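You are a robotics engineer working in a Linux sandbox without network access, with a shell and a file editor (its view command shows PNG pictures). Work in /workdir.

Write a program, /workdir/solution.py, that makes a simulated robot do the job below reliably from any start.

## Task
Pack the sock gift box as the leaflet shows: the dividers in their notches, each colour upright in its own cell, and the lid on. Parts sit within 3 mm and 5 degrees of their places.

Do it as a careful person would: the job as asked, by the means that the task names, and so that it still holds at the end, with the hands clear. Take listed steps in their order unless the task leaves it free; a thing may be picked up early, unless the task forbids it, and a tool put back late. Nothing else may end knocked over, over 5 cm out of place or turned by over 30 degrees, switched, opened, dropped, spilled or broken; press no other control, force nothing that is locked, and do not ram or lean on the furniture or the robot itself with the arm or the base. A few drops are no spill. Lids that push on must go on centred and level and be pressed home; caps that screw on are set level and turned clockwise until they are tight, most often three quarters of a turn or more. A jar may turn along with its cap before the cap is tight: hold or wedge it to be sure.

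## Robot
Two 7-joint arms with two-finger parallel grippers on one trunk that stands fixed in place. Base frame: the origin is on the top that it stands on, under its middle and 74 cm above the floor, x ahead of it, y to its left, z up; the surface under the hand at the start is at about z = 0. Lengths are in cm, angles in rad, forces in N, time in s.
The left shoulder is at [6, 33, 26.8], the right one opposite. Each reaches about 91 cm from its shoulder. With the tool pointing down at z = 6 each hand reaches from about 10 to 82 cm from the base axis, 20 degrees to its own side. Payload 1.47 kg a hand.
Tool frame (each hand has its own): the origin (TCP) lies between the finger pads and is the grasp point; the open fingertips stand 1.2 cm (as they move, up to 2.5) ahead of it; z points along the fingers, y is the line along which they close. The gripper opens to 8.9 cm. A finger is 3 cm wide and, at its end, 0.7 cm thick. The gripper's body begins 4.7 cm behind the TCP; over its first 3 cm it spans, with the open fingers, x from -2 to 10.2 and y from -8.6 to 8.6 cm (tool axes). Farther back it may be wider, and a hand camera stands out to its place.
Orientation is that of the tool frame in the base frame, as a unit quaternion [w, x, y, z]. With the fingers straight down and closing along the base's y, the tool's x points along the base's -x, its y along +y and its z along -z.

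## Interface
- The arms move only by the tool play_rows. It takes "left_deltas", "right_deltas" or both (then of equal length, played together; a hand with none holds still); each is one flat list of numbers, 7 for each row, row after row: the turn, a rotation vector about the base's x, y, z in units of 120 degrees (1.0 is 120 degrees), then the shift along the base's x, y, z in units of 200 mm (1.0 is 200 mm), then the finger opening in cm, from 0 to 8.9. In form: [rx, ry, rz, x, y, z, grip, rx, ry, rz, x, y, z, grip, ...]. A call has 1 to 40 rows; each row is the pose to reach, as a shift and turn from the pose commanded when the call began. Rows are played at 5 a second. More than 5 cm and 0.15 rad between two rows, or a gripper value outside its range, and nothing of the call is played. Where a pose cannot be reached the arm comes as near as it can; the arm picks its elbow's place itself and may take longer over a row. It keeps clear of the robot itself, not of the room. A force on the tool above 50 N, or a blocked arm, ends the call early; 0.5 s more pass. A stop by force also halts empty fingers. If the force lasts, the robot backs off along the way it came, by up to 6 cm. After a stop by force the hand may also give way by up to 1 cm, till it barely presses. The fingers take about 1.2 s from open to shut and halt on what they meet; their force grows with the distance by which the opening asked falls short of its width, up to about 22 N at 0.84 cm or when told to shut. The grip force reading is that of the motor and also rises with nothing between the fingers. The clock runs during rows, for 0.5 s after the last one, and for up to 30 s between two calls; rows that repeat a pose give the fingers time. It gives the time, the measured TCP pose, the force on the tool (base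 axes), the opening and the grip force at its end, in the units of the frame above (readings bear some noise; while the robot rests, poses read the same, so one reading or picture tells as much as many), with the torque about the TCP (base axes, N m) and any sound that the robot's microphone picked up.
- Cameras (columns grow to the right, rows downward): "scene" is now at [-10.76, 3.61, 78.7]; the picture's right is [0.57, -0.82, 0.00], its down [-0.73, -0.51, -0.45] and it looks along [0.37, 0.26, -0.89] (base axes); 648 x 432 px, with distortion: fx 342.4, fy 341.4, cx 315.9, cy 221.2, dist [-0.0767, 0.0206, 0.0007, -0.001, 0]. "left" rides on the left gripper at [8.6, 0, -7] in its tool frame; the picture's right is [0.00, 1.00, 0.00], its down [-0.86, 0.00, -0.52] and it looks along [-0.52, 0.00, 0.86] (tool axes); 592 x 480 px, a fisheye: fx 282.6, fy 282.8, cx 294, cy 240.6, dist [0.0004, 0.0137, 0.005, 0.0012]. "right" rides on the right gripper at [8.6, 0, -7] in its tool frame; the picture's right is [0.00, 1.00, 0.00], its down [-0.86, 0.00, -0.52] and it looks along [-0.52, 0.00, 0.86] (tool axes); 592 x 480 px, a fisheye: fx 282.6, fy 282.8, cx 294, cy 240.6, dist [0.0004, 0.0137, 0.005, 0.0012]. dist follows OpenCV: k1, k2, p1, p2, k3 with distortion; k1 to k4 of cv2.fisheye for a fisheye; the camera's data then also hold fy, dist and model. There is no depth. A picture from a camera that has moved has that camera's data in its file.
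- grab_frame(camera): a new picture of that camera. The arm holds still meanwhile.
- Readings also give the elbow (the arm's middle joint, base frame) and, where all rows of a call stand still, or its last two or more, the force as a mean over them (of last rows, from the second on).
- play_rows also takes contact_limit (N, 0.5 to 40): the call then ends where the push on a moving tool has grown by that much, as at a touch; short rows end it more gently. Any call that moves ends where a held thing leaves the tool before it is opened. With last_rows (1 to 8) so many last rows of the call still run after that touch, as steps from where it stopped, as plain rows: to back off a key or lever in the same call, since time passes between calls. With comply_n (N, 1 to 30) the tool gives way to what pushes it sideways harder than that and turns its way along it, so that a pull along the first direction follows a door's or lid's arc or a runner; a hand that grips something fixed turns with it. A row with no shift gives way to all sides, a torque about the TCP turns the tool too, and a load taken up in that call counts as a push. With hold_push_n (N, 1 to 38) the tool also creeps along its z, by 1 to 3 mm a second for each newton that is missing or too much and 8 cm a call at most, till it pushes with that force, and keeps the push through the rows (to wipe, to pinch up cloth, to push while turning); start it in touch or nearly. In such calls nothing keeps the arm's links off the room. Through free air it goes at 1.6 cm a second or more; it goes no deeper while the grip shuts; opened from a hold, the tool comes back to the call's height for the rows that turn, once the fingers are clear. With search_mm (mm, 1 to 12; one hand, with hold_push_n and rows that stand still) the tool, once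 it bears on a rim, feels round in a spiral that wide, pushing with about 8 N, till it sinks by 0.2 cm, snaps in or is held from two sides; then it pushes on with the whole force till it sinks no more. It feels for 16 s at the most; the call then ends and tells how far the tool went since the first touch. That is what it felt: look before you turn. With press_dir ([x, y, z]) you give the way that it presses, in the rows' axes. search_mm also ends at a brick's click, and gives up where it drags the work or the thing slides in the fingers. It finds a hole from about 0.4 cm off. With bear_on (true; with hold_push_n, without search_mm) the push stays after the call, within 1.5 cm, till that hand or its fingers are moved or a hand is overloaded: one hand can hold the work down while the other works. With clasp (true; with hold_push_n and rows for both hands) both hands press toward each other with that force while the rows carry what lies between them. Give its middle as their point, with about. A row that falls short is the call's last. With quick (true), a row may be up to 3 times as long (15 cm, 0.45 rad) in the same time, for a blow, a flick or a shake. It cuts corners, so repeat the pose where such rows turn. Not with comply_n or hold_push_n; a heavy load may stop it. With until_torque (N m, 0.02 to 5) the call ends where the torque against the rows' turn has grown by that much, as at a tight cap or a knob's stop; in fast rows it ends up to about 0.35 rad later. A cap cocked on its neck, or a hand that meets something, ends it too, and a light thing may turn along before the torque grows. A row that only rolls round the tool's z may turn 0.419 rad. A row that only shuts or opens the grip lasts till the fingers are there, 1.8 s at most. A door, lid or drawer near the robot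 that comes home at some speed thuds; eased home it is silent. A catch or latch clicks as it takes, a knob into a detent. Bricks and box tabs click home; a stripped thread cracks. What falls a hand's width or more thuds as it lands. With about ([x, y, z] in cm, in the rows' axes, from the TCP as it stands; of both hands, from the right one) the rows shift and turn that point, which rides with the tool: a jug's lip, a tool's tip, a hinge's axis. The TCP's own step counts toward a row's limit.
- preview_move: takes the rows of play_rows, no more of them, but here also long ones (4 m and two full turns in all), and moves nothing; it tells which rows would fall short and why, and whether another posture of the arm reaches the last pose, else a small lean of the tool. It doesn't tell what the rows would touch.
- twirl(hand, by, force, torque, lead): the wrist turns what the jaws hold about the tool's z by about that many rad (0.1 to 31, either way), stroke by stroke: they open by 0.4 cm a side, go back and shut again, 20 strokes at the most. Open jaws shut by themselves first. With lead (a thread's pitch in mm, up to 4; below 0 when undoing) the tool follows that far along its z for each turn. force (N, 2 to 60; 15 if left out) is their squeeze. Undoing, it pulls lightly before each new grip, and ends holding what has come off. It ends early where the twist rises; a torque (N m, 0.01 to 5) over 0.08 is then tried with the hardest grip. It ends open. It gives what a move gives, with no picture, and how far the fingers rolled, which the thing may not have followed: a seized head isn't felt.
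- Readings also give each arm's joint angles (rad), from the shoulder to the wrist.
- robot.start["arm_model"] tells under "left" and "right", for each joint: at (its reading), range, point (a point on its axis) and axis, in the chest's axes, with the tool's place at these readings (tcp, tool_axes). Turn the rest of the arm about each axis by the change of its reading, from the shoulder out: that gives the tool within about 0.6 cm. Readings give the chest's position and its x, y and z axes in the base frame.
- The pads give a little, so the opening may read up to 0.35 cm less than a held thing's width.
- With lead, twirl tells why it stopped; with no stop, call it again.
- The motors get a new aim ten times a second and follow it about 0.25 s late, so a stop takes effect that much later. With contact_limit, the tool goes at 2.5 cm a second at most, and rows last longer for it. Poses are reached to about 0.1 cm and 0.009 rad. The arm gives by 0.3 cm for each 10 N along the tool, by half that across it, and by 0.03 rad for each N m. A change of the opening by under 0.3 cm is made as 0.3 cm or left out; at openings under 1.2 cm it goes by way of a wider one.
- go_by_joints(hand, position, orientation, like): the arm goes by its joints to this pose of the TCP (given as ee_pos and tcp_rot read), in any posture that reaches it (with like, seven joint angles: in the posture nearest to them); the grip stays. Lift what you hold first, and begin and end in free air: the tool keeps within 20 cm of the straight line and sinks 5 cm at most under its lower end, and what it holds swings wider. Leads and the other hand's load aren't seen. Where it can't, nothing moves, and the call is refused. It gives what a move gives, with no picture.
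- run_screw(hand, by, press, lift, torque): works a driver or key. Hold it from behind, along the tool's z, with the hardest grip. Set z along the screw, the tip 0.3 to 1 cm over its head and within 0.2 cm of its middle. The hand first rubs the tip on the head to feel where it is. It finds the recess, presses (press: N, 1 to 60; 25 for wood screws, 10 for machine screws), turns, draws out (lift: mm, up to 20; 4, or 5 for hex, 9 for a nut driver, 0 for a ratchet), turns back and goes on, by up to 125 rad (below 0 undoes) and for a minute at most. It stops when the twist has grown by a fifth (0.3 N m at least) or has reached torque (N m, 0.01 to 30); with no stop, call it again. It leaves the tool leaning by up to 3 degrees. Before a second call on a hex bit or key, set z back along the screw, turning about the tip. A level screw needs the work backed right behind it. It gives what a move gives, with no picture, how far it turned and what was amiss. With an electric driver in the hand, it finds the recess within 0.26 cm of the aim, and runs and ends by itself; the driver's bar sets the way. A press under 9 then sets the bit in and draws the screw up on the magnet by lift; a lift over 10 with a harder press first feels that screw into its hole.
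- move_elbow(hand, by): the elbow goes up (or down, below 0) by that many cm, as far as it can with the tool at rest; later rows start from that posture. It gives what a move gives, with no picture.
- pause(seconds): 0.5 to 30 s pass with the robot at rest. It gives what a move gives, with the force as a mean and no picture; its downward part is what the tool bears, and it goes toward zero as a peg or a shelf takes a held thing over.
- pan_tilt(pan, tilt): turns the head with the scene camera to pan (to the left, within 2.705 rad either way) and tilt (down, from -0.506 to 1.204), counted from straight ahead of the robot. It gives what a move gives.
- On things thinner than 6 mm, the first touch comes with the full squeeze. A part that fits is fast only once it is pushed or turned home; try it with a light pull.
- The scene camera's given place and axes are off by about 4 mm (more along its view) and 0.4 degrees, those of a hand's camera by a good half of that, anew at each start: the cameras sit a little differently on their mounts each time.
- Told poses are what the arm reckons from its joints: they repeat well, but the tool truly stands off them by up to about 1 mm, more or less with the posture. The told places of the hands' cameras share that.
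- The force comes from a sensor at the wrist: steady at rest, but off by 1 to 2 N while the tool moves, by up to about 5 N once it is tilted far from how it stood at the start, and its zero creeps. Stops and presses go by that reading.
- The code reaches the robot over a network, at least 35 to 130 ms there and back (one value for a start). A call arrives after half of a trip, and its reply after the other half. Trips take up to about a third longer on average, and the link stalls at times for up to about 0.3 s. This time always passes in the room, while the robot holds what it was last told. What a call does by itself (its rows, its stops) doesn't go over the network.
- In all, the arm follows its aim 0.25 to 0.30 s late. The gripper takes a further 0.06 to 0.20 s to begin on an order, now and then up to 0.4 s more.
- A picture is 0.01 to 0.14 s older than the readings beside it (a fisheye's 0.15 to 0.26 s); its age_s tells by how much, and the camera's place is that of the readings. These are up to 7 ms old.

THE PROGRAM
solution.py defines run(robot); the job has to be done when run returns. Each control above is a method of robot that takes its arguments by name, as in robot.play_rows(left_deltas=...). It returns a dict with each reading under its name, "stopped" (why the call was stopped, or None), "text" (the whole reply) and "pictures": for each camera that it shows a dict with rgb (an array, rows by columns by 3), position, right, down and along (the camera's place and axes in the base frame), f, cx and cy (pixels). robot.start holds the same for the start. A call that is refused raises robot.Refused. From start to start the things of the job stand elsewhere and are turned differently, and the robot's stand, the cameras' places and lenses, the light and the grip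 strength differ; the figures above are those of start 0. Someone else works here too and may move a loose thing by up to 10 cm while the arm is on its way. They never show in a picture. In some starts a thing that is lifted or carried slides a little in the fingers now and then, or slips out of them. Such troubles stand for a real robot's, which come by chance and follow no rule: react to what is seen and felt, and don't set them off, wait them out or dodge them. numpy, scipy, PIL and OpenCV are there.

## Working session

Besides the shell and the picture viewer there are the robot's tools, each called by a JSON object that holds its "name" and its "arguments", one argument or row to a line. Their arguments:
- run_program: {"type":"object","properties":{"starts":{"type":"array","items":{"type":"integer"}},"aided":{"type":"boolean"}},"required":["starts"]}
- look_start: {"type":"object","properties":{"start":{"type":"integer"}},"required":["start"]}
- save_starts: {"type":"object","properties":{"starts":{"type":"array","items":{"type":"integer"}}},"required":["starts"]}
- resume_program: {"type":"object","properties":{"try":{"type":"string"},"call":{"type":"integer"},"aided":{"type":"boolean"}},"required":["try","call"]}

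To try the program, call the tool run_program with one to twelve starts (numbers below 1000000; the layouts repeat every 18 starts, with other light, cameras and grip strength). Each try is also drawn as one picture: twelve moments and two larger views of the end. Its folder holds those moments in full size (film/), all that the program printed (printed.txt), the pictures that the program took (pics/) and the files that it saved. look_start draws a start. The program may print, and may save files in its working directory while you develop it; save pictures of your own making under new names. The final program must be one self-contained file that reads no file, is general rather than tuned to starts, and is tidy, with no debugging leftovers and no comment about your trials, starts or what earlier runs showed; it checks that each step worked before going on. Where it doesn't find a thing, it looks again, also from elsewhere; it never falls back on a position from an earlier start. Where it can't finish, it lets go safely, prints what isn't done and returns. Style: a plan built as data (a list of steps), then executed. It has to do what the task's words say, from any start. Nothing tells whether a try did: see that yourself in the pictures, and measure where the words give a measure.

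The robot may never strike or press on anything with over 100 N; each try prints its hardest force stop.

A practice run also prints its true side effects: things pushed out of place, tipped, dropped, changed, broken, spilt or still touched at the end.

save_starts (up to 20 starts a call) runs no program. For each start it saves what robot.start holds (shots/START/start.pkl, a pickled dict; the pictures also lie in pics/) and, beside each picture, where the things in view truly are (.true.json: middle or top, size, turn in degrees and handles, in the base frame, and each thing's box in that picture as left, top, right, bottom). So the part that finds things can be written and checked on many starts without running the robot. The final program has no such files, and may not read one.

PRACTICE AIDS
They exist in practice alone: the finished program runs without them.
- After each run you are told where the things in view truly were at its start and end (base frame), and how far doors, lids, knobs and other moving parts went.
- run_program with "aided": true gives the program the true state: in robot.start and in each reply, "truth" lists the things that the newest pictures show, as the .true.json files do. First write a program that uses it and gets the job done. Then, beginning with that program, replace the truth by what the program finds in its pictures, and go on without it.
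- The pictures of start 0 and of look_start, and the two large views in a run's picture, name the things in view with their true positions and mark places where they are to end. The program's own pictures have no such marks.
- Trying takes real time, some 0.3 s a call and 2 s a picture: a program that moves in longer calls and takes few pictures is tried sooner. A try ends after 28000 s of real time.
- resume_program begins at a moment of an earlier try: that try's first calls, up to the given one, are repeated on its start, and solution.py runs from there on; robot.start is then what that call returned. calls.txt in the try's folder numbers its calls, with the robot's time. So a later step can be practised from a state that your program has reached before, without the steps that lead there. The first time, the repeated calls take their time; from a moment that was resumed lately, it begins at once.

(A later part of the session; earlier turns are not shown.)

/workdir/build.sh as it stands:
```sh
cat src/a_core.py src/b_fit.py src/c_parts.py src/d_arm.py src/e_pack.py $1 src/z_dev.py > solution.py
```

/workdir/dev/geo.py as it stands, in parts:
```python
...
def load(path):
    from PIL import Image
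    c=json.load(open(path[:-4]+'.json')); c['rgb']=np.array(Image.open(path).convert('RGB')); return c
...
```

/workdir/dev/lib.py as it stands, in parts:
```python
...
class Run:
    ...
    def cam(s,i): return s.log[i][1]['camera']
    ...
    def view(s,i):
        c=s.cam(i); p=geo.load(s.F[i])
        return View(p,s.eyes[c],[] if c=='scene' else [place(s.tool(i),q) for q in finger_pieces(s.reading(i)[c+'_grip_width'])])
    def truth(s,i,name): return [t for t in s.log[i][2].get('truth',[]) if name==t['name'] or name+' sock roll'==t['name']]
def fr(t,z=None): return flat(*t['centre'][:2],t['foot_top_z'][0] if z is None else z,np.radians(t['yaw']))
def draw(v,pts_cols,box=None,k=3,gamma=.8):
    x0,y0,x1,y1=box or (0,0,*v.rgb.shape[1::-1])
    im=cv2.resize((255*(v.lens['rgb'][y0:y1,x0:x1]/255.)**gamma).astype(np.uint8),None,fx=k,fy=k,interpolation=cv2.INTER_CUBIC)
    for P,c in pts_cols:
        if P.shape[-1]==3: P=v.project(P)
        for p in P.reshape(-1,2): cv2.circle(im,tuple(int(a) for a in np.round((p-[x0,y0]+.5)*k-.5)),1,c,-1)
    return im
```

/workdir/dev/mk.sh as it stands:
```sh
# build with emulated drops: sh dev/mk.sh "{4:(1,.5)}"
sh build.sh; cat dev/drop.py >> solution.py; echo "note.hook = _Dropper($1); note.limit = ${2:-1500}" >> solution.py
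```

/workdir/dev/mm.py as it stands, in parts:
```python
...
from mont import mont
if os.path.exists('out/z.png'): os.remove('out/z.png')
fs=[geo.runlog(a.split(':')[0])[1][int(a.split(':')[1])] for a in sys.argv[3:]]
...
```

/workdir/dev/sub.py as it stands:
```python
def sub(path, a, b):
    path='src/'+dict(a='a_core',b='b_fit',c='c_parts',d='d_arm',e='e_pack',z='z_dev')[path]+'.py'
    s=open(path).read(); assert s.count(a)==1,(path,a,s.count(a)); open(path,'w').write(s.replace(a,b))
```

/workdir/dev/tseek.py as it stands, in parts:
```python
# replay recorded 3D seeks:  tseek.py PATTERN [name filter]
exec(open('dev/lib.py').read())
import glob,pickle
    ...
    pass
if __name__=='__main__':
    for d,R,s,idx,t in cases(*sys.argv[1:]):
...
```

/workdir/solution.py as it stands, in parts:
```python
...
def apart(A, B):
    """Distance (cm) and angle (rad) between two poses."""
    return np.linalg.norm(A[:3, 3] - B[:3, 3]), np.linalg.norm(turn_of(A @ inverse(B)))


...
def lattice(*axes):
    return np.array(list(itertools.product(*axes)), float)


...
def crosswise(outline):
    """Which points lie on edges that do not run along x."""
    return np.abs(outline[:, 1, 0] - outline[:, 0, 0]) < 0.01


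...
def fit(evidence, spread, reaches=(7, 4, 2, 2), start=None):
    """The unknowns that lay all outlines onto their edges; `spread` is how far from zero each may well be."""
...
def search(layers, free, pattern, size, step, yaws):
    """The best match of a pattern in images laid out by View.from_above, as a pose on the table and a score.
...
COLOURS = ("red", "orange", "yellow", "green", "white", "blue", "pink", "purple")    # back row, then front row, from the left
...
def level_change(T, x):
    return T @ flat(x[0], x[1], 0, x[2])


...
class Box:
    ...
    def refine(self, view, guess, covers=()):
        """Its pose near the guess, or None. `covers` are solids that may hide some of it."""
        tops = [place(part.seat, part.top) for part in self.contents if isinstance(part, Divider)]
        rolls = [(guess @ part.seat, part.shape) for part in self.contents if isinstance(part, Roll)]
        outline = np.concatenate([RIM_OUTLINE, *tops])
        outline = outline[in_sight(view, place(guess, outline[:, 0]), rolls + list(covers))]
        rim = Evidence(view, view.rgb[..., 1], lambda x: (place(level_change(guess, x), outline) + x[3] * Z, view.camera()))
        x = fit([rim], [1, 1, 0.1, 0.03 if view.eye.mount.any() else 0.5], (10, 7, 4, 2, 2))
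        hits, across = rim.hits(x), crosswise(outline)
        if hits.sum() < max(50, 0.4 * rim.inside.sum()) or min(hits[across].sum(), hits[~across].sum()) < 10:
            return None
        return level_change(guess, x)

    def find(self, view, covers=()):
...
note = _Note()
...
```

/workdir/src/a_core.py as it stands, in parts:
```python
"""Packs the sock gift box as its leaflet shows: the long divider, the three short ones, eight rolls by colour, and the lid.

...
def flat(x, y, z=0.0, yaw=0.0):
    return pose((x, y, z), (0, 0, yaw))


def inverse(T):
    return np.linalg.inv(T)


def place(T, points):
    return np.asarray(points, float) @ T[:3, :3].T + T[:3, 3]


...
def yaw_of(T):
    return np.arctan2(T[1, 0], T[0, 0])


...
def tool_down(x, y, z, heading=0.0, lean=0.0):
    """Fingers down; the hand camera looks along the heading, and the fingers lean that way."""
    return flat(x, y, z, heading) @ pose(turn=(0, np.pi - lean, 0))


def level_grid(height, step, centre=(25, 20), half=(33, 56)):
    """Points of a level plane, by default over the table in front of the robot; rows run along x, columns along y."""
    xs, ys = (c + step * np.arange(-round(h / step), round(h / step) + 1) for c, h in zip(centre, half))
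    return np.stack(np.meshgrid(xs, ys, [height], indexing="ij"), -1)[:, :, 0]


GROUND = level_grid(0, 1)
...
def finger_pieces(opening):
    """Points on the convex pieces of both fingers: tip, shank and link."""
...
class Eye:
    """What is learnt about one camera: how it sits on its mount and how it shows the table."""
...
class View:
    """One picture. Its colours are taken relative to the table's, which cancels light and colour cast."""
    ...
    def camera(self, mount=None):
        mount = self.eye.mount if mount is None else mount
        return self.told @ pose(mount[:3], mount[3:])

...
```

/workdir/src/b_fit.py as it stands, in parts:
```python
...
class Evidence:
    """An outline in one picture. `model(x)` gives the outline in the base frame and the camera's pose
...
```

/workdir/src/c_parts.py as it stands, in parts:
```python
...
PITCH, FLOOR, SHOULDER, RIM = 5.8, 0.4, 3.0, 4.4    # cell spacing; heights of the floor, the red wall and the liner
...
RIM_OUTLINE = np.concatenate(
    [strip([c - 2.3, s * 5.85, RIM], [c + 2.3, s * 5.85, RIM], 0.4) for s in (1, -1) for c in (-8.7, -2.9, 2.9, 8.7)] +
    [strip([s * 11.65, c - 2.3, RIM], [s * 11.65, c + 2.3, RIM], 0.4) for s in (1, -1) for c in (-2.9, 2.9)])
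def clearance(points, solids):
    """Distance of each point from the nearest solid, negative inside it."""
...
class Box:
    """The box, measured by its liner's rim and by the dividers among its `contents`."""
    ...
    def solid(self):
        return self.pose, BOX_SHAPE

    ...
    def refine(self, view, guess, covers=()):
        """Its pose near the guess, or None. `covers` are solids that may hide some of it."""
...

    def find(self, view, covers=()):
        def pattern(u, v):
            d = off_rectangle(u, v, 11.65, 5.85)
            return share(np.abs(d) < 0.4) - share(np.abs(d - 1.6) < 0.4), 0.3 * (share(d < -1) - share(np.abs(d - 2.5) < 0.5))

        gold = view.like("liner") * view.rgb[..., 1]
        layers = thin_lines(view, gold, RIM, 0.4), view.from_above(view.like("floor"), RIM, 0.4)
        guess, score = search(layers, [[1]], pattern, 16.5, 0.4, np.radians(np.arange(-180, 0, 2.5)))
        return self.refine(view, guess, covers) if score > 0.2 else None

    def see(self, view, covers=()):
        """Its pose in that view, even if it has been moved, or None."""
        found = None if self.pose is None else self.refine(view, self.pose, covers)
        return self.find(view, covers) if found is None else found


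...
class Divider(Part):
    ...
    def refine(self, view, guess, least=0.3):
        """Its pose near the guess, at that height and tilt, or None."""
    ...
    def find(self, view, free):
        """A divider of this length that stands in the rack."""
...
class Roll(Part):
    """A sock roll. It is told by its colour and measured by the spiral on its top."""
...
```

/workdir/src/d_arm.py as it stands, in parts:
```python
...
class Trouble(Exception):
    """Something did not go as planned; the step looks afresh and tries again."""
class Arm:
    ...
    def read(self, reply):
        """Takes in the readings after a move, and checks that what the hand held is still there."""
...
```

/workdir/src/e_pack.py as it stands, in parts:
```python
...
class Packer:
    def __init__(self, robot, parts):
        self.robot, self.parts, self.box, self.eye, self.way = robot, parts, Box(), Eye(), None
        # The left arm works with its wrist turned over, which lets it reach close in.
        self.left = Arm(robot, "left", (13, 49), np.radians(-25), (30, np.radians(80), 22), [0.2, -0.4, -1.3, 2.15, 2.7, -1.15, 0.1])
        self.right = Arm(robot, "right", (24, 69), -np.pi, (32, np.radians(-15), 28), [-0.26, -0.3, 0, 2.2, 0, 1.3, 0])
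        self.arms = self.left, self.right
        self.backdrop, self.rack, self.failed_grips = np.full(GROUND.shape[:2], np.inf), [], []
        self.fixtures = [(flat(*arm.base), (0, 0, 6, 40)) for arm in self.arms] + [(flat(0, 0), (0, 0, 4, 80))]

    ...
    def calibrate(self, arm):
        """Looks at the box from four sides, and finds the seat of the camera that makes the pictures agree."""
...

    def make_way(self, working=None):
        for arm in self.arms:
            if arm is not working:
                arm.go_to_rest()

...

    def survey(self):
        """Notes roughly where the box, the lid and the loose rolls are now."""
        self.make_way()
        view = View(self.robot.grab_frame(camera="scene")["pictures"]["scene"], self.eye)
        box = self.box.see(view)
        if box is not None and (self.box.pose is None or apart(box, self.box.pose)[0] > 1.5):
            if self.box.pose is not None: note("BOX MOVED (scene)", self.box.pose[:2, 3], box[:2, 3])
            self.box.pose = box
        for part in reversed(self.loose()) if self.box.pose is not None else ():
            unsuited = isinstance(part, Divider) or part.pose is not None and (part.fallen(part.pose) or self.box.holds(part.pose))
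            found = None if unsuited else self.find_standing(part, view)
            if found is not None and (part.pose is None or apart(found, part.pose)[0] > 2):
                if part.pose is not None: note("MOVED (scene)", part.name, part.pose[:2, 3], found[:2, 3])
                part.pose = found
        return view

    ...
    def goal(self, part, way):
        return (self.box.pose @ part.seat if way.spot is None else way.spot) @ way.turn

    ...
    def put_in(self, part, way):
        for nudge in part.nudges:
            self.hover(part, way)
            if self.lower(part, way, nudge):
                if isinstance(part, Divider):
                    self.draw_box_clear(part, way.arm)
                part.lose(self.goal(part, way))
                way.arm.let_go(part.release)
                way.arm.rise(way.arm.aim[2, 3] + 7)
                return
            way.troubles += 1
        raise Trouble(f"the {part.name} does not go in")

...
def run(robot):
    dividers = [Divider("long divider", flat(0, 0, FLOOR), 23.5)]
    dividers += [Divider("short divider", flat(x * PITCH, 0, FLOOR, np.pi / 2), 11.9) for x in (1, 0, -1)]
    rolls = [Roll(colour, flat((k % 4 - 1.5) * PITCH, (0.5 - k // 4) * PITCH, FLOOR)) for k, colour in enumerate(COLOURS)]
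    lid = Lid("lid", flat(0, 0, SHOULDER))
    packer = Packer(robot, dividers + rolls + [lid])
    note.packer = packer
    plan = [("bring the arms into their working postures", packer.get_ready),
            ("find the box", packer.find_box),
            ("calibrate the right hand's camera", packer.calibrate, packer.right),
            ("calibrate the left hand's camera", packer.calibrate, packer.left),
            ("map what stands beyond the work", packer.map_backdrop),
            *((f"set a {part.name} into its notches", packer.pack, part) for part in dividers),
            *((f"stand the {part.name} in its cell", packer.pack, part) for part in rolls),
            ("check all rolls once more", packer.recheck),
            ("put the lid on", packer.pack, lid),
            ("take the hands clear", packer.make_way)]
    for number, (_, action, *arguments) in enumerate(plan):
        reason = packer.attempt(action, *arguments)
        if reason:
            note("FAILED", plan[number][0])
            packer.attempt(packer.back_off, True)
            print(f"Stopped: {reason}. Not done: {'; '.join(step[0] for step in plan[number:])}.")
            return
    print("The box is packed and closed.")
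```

```bash
cd /workdir && cat > /tmp/b.py <<'E'
exec(open('dev/lib.py').read())
D='runs/030_start103/pics/'
eyes={c:Eye() for c in ('left','right','scene')}
for c,(m,t) in geo.pickle.load(open('runs/031_start103/eyes.pkl','rb')).items(): eyes[c].mount,eyes[c].table=m,t
def V(n):
    p=geo.load(D+n+'.png'); c=n[4:]
    if c=='scene': return View(p,eyes[c]),None
    v=View(p,eyes[c]); cam=np.eye(4); cam[:3,:3]=np.array([[0,1,0],[-.857,0,-.515],[-.515,0,.857]]).T; cam[:3,3]=[8.6,0,-7]
    tool=v.told@inverse(cam)
    return View(p,eyes[c],[place(tool,q) for q in finger_pieces(4.75)]),tool
b=Box(); b.contents=[Divider("long divider", flat(0, 0, FLOOR), 23.5)]+[Divider("short divider", flat(x * PITCH, 0, FLOOR, np.pi / 2), 11.9) for x in (1, 0, -1)]
true=flat(24.45,28.3,0,np.radians(-85))
show=lambda T: None if T is None else (T[:2,3].round(2),round(np.degrees(yaw_of(T)),1))
if __name__=='__main__':
  for n in '184_left 185_right 189_scene 207_right 211_right 216_right 220_right'.split():
    v,tool=V(n); cov=[] if n<'2' else [(tool@inverse(tool_down(0,0,6.5,0,.26)),Roll.shape)]
    print(n,None if tool is None else tool[:3,3].round(2),show(b.refine(v,true,cov)),show(b.refine(v,flat(0,1.5)@true,cov)),show(b.find(v,cov)))
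  v,tool=V('207_right')
  cv2.imwrite('out/z.png',draw(v,[(place(true,RIM_OUTLINE[:,0]),(0,255,0))],k=2)[...,::-1])
E
python /tmp/b.py
```

```text
184_left [26.79 34.26 11.79] (array([24.43, 28.27]), np.float64(-85.0)) (array([24.33, 29.42]), np.float64(-85.0)) (array([24.43, 28.27]), np.float64(-85.0))
185_right [31.24 12.49 16.06] (array([24.43, 28.26]), np.float64(-84.6)) (array([24.43, 28.26]), np.float64(-84.6)) (array([24.43, 28.26]), np.float64(-84.6))
189_scene None (array([24.13, 29.75]), np.float64(-84.4)) (array([24.14, 29.77]), np.float64(-84.2)) (array([24.13, 29.76]), np.float64(-84.2))
207_right [26.24 38.51 13.95] (array([24.45, 28.23]), np.float64(-84.5)) None None
211_right [26.33 38.65 13.98] (array([24.44, 28.28]), np.float64(-84.5)) None None
216_right [26.3  38.6  13.98] (array([24.41, 28.27]), np.float64(-84.5)) None (array([24.41, 28.27]), np.float64(-84.5))
220_right [26.32 38.67 13.93] (array([24.44, 28.31]), np.float64(-84.6)) None None
```

View /workdir/out/z.png

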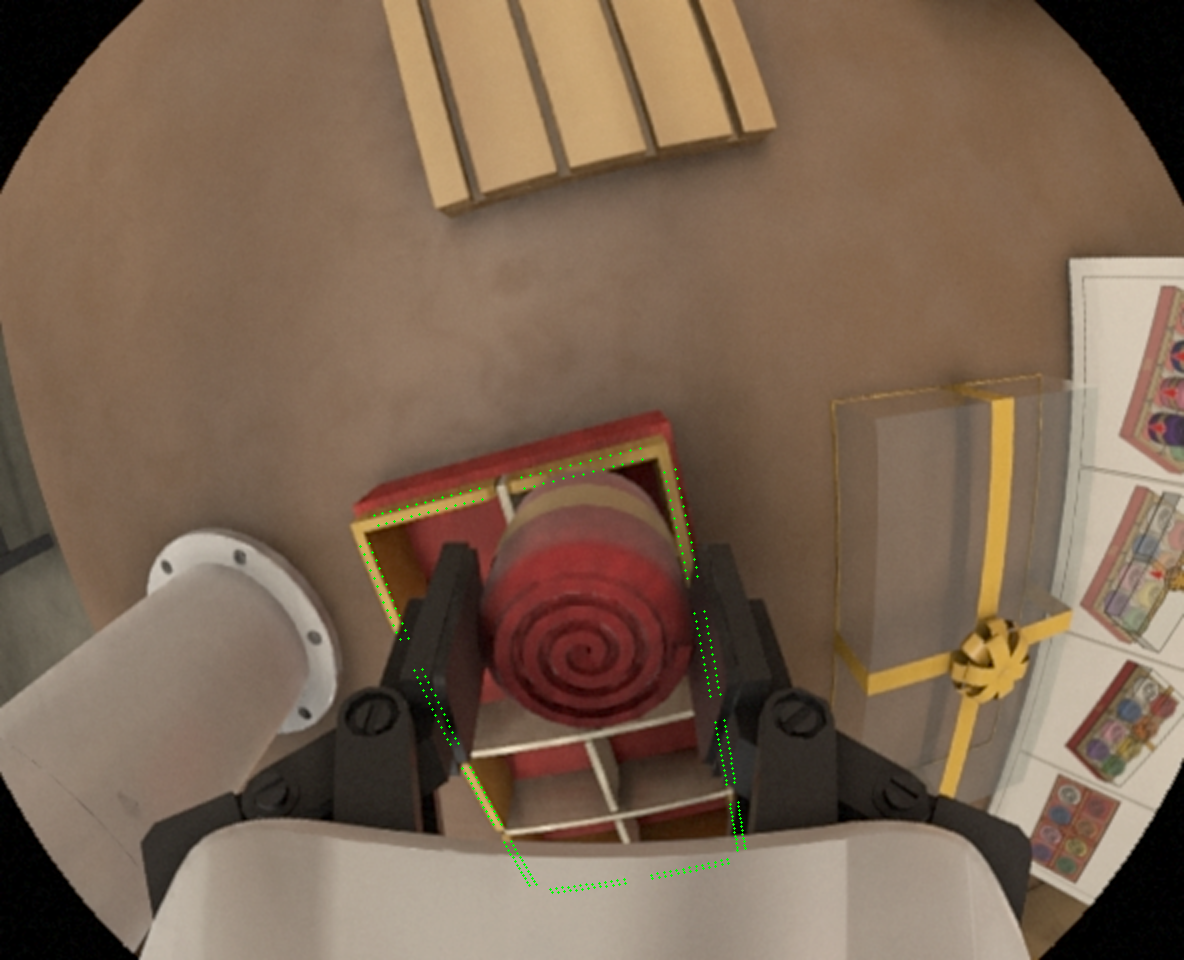

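```bash
cd /workdir && cp solution.py /tmp/old_sol.py && cat > /tmp/e8.py <<'E'
exec(open('dev/sub.py').read())
sub('c','''        x = fit([rim], [1, 1, 0.1, 0.03 if view.eye.mount.any() else 0.5], (10, 7, 4, 2, 2))
        hits, across = rim.hits(x), crosswise(outline)
        if hits.sum() < max(50, 0.4 * rim.inside.sum()) or min(hits[across].sum(), hits[~across].sum()) < 10:
            return None
        return level_change(guess, x)
''','''        across, best, most = crosswise(outline), None, 0
        for shift in lattice((0, 1.2, -1.2), (0, 1.2, -1.2)):
            x = fit([rim], [1, 1, 0.1, 0.03 if view.eye.mount.any() else 0.5], (10, 7, 4, 2, 2), [*shift, 0, 0])
            hits = rim.hits(x)
            if hits.sum() > max(most + 3, 50, 0.4 * rim.inside.sum()) and min(hits[across].sum(), hits[~across].sum()) >= 10:
                best, most = level_change(guess, x), hits.sum()
                note("    box", [round(hits[m].sum() / max(1, rim.inside[m].sum()), 2) for m in (across, ~across)], x[:2])
                if min(hits[m].sum() / rim.inside[m].sum() for m in (across, ~across)) > 0.8:
                    break
        return best
''')
E
python /tmp/e8.py; sh build.sh
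cat > dev/tbox.py <<'E'
# Box.refine from wrong guesses on recorded hand views over the box
exec(open('dev/lib.py').read())
import glob,re
g=np.random.default_rng(1); res=collections.Counter(); t=0; n=0; S=[]
parts=[Divider("long divider", flat(0, 0, FLOOR), 23.5)]+[Divider("short divider", flat(x * PITCH, 0, FLOOR, np.pi / 2), 11.9) for x in (1, 0, -1)]
parts+=[Roll(c, flat((k % 4 - 1.5) * PITCH, (0.5 - k // 4) * PITCH, FLOOR)) for k, c in enumerate(COLOURS)]
for run in sys.argv[1:]:
    R=Run(run); done=0
    for l in open(R.dir+'/notes.txt'):
        w=l.split(); i=int(w[0])
        if w[1] not in('check','in','SLID') or done>=12: continue
        for j in ([i] if done>=4 else [i-1,i]):
            if j not in R.F or not R.truth(j,'sock box'): continue
            v=R.view(j); T=fr(R.truth(j,'sock box')[0],0); b=Box(); b.contents=parts[:done]
            cov=[(R.tool(j)@inverse(tool_down(0,0,6.5)),Roll.shape)] if done>=4 and w[1]!='check' else []
            note.r=type('L',(),dict(_log=[0]))(); note.lines=[]
            ref=b.refine(v,T,cov); S+=[eval(re.search(r'\[.*?\]',note.lines[-1])[0])] if note.lines else []
            if ref is None or apart(ref,T)[0]>.3: print('base',run,j,None if ref is None else apart(ref,T))
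            for k in range(3):
                a=g.uniform(0,7); r=g.uniform(.8,2); t0=time.time()
                F=b.refine(v,T@flat(r*np.cos(a),r*np.sin(a),0,g.normal()*.02),cov); t+=time.time()-t0; n+=1
                res['none' if F is None else 'good' if apart(F,T)[0]<.3 else 'WRONG']+=1
        done+=w[1]=='check'
print(res,t/n); print(np.percentile(S,[0,2,10,50],axis=0) if S else '')
E
grep -L -E "DROP|TROUBLE" runs/01[6-9]*/notes.txt runs/031*/notes.txt | tr '\n' ' '
```

```text
runs/016_start5/notes.txt runs/017_start7/notes.txt runs/018_start12/notes.txt runs/018_start6/notes.txt 
```

```bash
cd /workdir && sed -i 's/round(hits\[m\].sum() \/ max(1, rim.inside\[m\].sum()), 2) for m/round(float(hits[m].sum() \/ max(1, rim.inside[m].sum())), 2) for m/' src/c_parts.py; sh build.sh; (SOL=/tmp/old_sol.py python dev/tbox.py 16_5 17_7 18_12 18_6 31_103 > /tmp/o1 2>&1 &) ; python dev/tbox.py 16_5 17_7 18_12 18_6 31_103; echo old; cat /tmp/o1; grep TROUBLE runs/031*/notes.txt
```

```text
Counter({'good': 527, 'WRONG': 10}) 0.08288803757679973
[[0.5   0.56 ]
 [0.562 0.642]
 [0.744 0.8  ]
 [0.94  0.97 ]]
old
Counter({'none': 234, 'good': 180, 'WRONG': 123}) 0.0190395634045592

41 TROUBLE the long divider slipped from the fingers
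```

```bash
cd /workdir && cat > /tmp/e9.py <<'E'
exec(open('dev/sub.py').read())
s=open('src/c_parts.py').read()
a=s.index("        across, best, most = crosswise(outline), None, 0"); b=s.index("    def find(self, view, covers=()):")
s=s[:a]+'''        kinds, best, most = [crosswise(outline), ~crosswise(outline)], None, 50
        for shift in sorted(level_grid(0, 0.9, (0, 0), (1.8, 1.8)).reshape(-1, 3), key=np.linalg.norm):
            x = fit([rim], [1, 1, 0.1, 0.03 if view.eye.mount.any() else 0.5], (10, 7, 4, 2, 2), [*shift, 0])
            hits = rim.hits(x)
            support = min(hits[kind].sum() / max(rim.inside[kind].sum(), 30) for kind in kinds)
            if hits.sum() > most and support > 0.35:
                best, most = level_change(guess, x), hits.sum() + 3
                note("    box [%.2f]" % support, x[:2])
                if support > 0.8:
                    break
        return best

'''+s[b:]
open('src/c_parts.py','w').write(s)
E
python /tmp/e9.py; sh build.sh; python dev/tbox.py 16_5 17_7 18_12 > /tmp/o1 & python dev/tbox.py 18_6 31_103; wait; cat /tmp/o1
```

```text
Counter({'good': 204}) 0.15151670633577832
[[0.56 ]
 [0.587]
 [0.707]
 [0.915]]
Counter({'good': 330, 'WRONG': 3}) 0.1750268807282319
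[[0.5 ]
 [0.54]
 [0.7 ]
 [0.91]]
```

```bash
cd /workdir && cat > /tmp/e10.py <<'E'
exec(open('dev/sub.py').read())
sub('c','support > 0.35:','support > 0.4:')
sub('e','''    def make_way(self, working=None):
''','''    def calibrate_head(self):
        """Finds the seat of the scene camera that shows the box where the hands have measured it."""
        view = self.look_from_head()
        seen = self.box.see(view)
        if seen is None or apart(seen, self.box.pose)[0] > 3:
            self.calibrate(self.left)
            raise Trouble("the scene camera does not show the box where the hands do")
        rim = Evidence(view, view.rgb[..., 1], lambda x: (place(self.box.pose, RIM_OUTLINE), view.camera(x)))
        shift = (self.box.pose - seen)[:3, 3] @ view.told[:3, :3]
        self.eye.mount = fit([rim], [0.5, 0.5, 0.5, 0.007, 0.007, 0.007], (4, 3, 2, 2), [*shift, 0, 0, 0])
        note("calibrated head", shift, self.eye.mount, rim.hits(self.eye.mount).mean())
        note.eyes(self)

    def make_way(self, working=None):
''')
sub('e','''    def survey(self):
        """Notes roughly where the box, the lid and the loose rolls are now."""
        self.make_way()
        view = View(self.robot.grab_frame(camera="scene")["pictures"]["scene"], self.eye)
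''','''    def look_from_head(self):
        self.make_way()
        return View(self.robot.grab_frame(camera="scene")["pictures"]["scene"], self.eye)

    def survey(self):
        """Notes roughly where the box, the lid and the loose rolls are now."""
        view = self.look_from_head()
''')
sub('e','''            ("map what stands''','''            ("calibrate the scene camera", packer.calibrate_head),
            ("map what stands''')
sub('e','''        raise Trouble(f"the {part.name} does not go in")''','''        self.failed_grips.append(self.goal(part, way) @ way.grip)
        raise Trouble(f"the {part.name} does not go in")''')
E
python /tmp/e10.py; sed -i 's/failed_grips/failed_poses/g' src/e_pack.py; sh build.sh
cat > /tmp/hc.py <<'E'
exec(open('dev/lib.py').read())
import glob
parts=[Divider("long divider", flat(0, 0, FLOOR), 23.5)]+[Divider("short divider", flat(x * PITCH, 0, FLOOR, np.pi / 2), 11.9) for x in (1, 0, -1)]
class P(Packer):
    def __init__(s): s.box=Box(); s.eye=None
    def look_from_head(s): return s.v
note.eyes=lambda p:None
for d in sorted(glob.glob('runs/02[3467]_*')+glob.glob('runs/031*')):
    R=Run(d[6:8]+'_'+d.split('start')[1]); S=[i for i in sorted(R.F) if i and R.cam(i)=='scene']
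    if len(S)<2: continue
    i=S[1]; p=P(); p.v=R.view(i); p.eye=R.eyes['scene']; T=fr(R.truth(i,'sock box')[0],0); p.box.pose=T
    def errs():
        E=[]
        for c in COLOURS:
            F=Roll(c,np.eye(4)).find(p.v,clearance(GROUND+2*Z,[p.box.solid()])>1); t=R.truth(i,c)
            if F is not None and t: E.append(np.linalg.norm(F[:2,3]-t[0]['centre'][:2]))
        return '%.1f/%.1f'%(apart(p.box.see(p.v),T)[0],np.median(E))
    note.r=type('L',(),dict(_log=[0]))(); note.lines=[]
    e0=errs(); p.calibrate_head(); h=note.lines[-1].split()[-1][:4]
    print(e0,errs(),h,end=' | ',flush=True)
E
python /tmp/hc.py
```

```text
0.6/0.2 0.0/0.6 0.87 | 0.8/0.8 0.0/0.6 1.0 | 0.8/0.5 0.0/0.4 0.98 | 0.1/0.6 0.1/0.5 0.75 | 0.6/0.2 0.0/0.6 0.87 | 0.6/0.9 0.0/0.4 0.87 | 0.6/0.9 0.0/0.7 1.0 | 0.8/0.7 0.2/0.4 0.87 | 0.3/0.6 0.1/0.6 0.79 | 0.5/0.3 0.1/0.9 0.97 | 0.7/0.3 0.1/0.6 0.60 | 0.7/0.3 0.0/1.0 0.52 | 0.5/0.6 0.0/0.9 0.75 | 0.5/0.4 0.2/1.0 0.60 | 0.5/0.5 0.0/0.6 0.55 | 0.3/1.1 0.0/0.7 0.91 | 0.6/0.2 0.0/0.6 0.87 | 0.3/0.8 0.1/0.7 0.81 | 0.6/1.0 0.0/0.5 0.96 | 0.4/0.9 0.0/0.7 0.75 | 0.5/0.5 0.1/0.7 0.94 | 0.9/0.4 0.0/0.7 0.93 | 0.6/0.2 0.0/0.6 0.64 | 0.4/0.6 0.0/0.6 0.81 | 0.5/0.5 0.1/0.6 1.0 | 0.6/0.7 0.0/1.0 0.66 | 0.3/0.5 0.0/0.8 0.63 | 0.2/0.8 0.0/0.8 0.91 | 0.6/0.2 0.0/0.6 0.87 | 0.6/0.9 0.1/0.4 0.87 | 0.6/0.9 0.0/0.6 1.0 | 0.8/0.7 0.2/0.4 0.87 | 0.4/0.6 0.1/0.6 0.79 | 0.5/0.3 0.1/0.9 0.96 | 0.7/0.2 0.0/1.0 0.51 | 0.4/0.9 0.0/0.7 0.73 | 0.5/0.5 0.1/0.7 0.94 | 0.6/0.1 0.0/0.7 0.70 | 0.4/0.6 0.0/0.6 0.75 | 0.5/0.5 0.1/0.6 1.0 | 1.5/1.4 0.0/0.5 0.76 | 
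```

```bash
cd /workdir && cat > /tmp/e11.py <<'E'
exec(open('dev/sub.py').read())
sub('e','''            self.calibrate(self.left)
            raise Trouble("the scene camera does not show the box where the hands do")
''','''            return
''')
sub('e','''that shows the box where the hands have measured it."""''','''that shows the box where the hands have measured it, if it shows the box at all."""''')
E
python /tmp/e11.py; cp -r src src_v7; sh dev/mk.sh "[(range(4,12),3,.3),([12],1,.4)]" 1500
```

```text
(no output)
```

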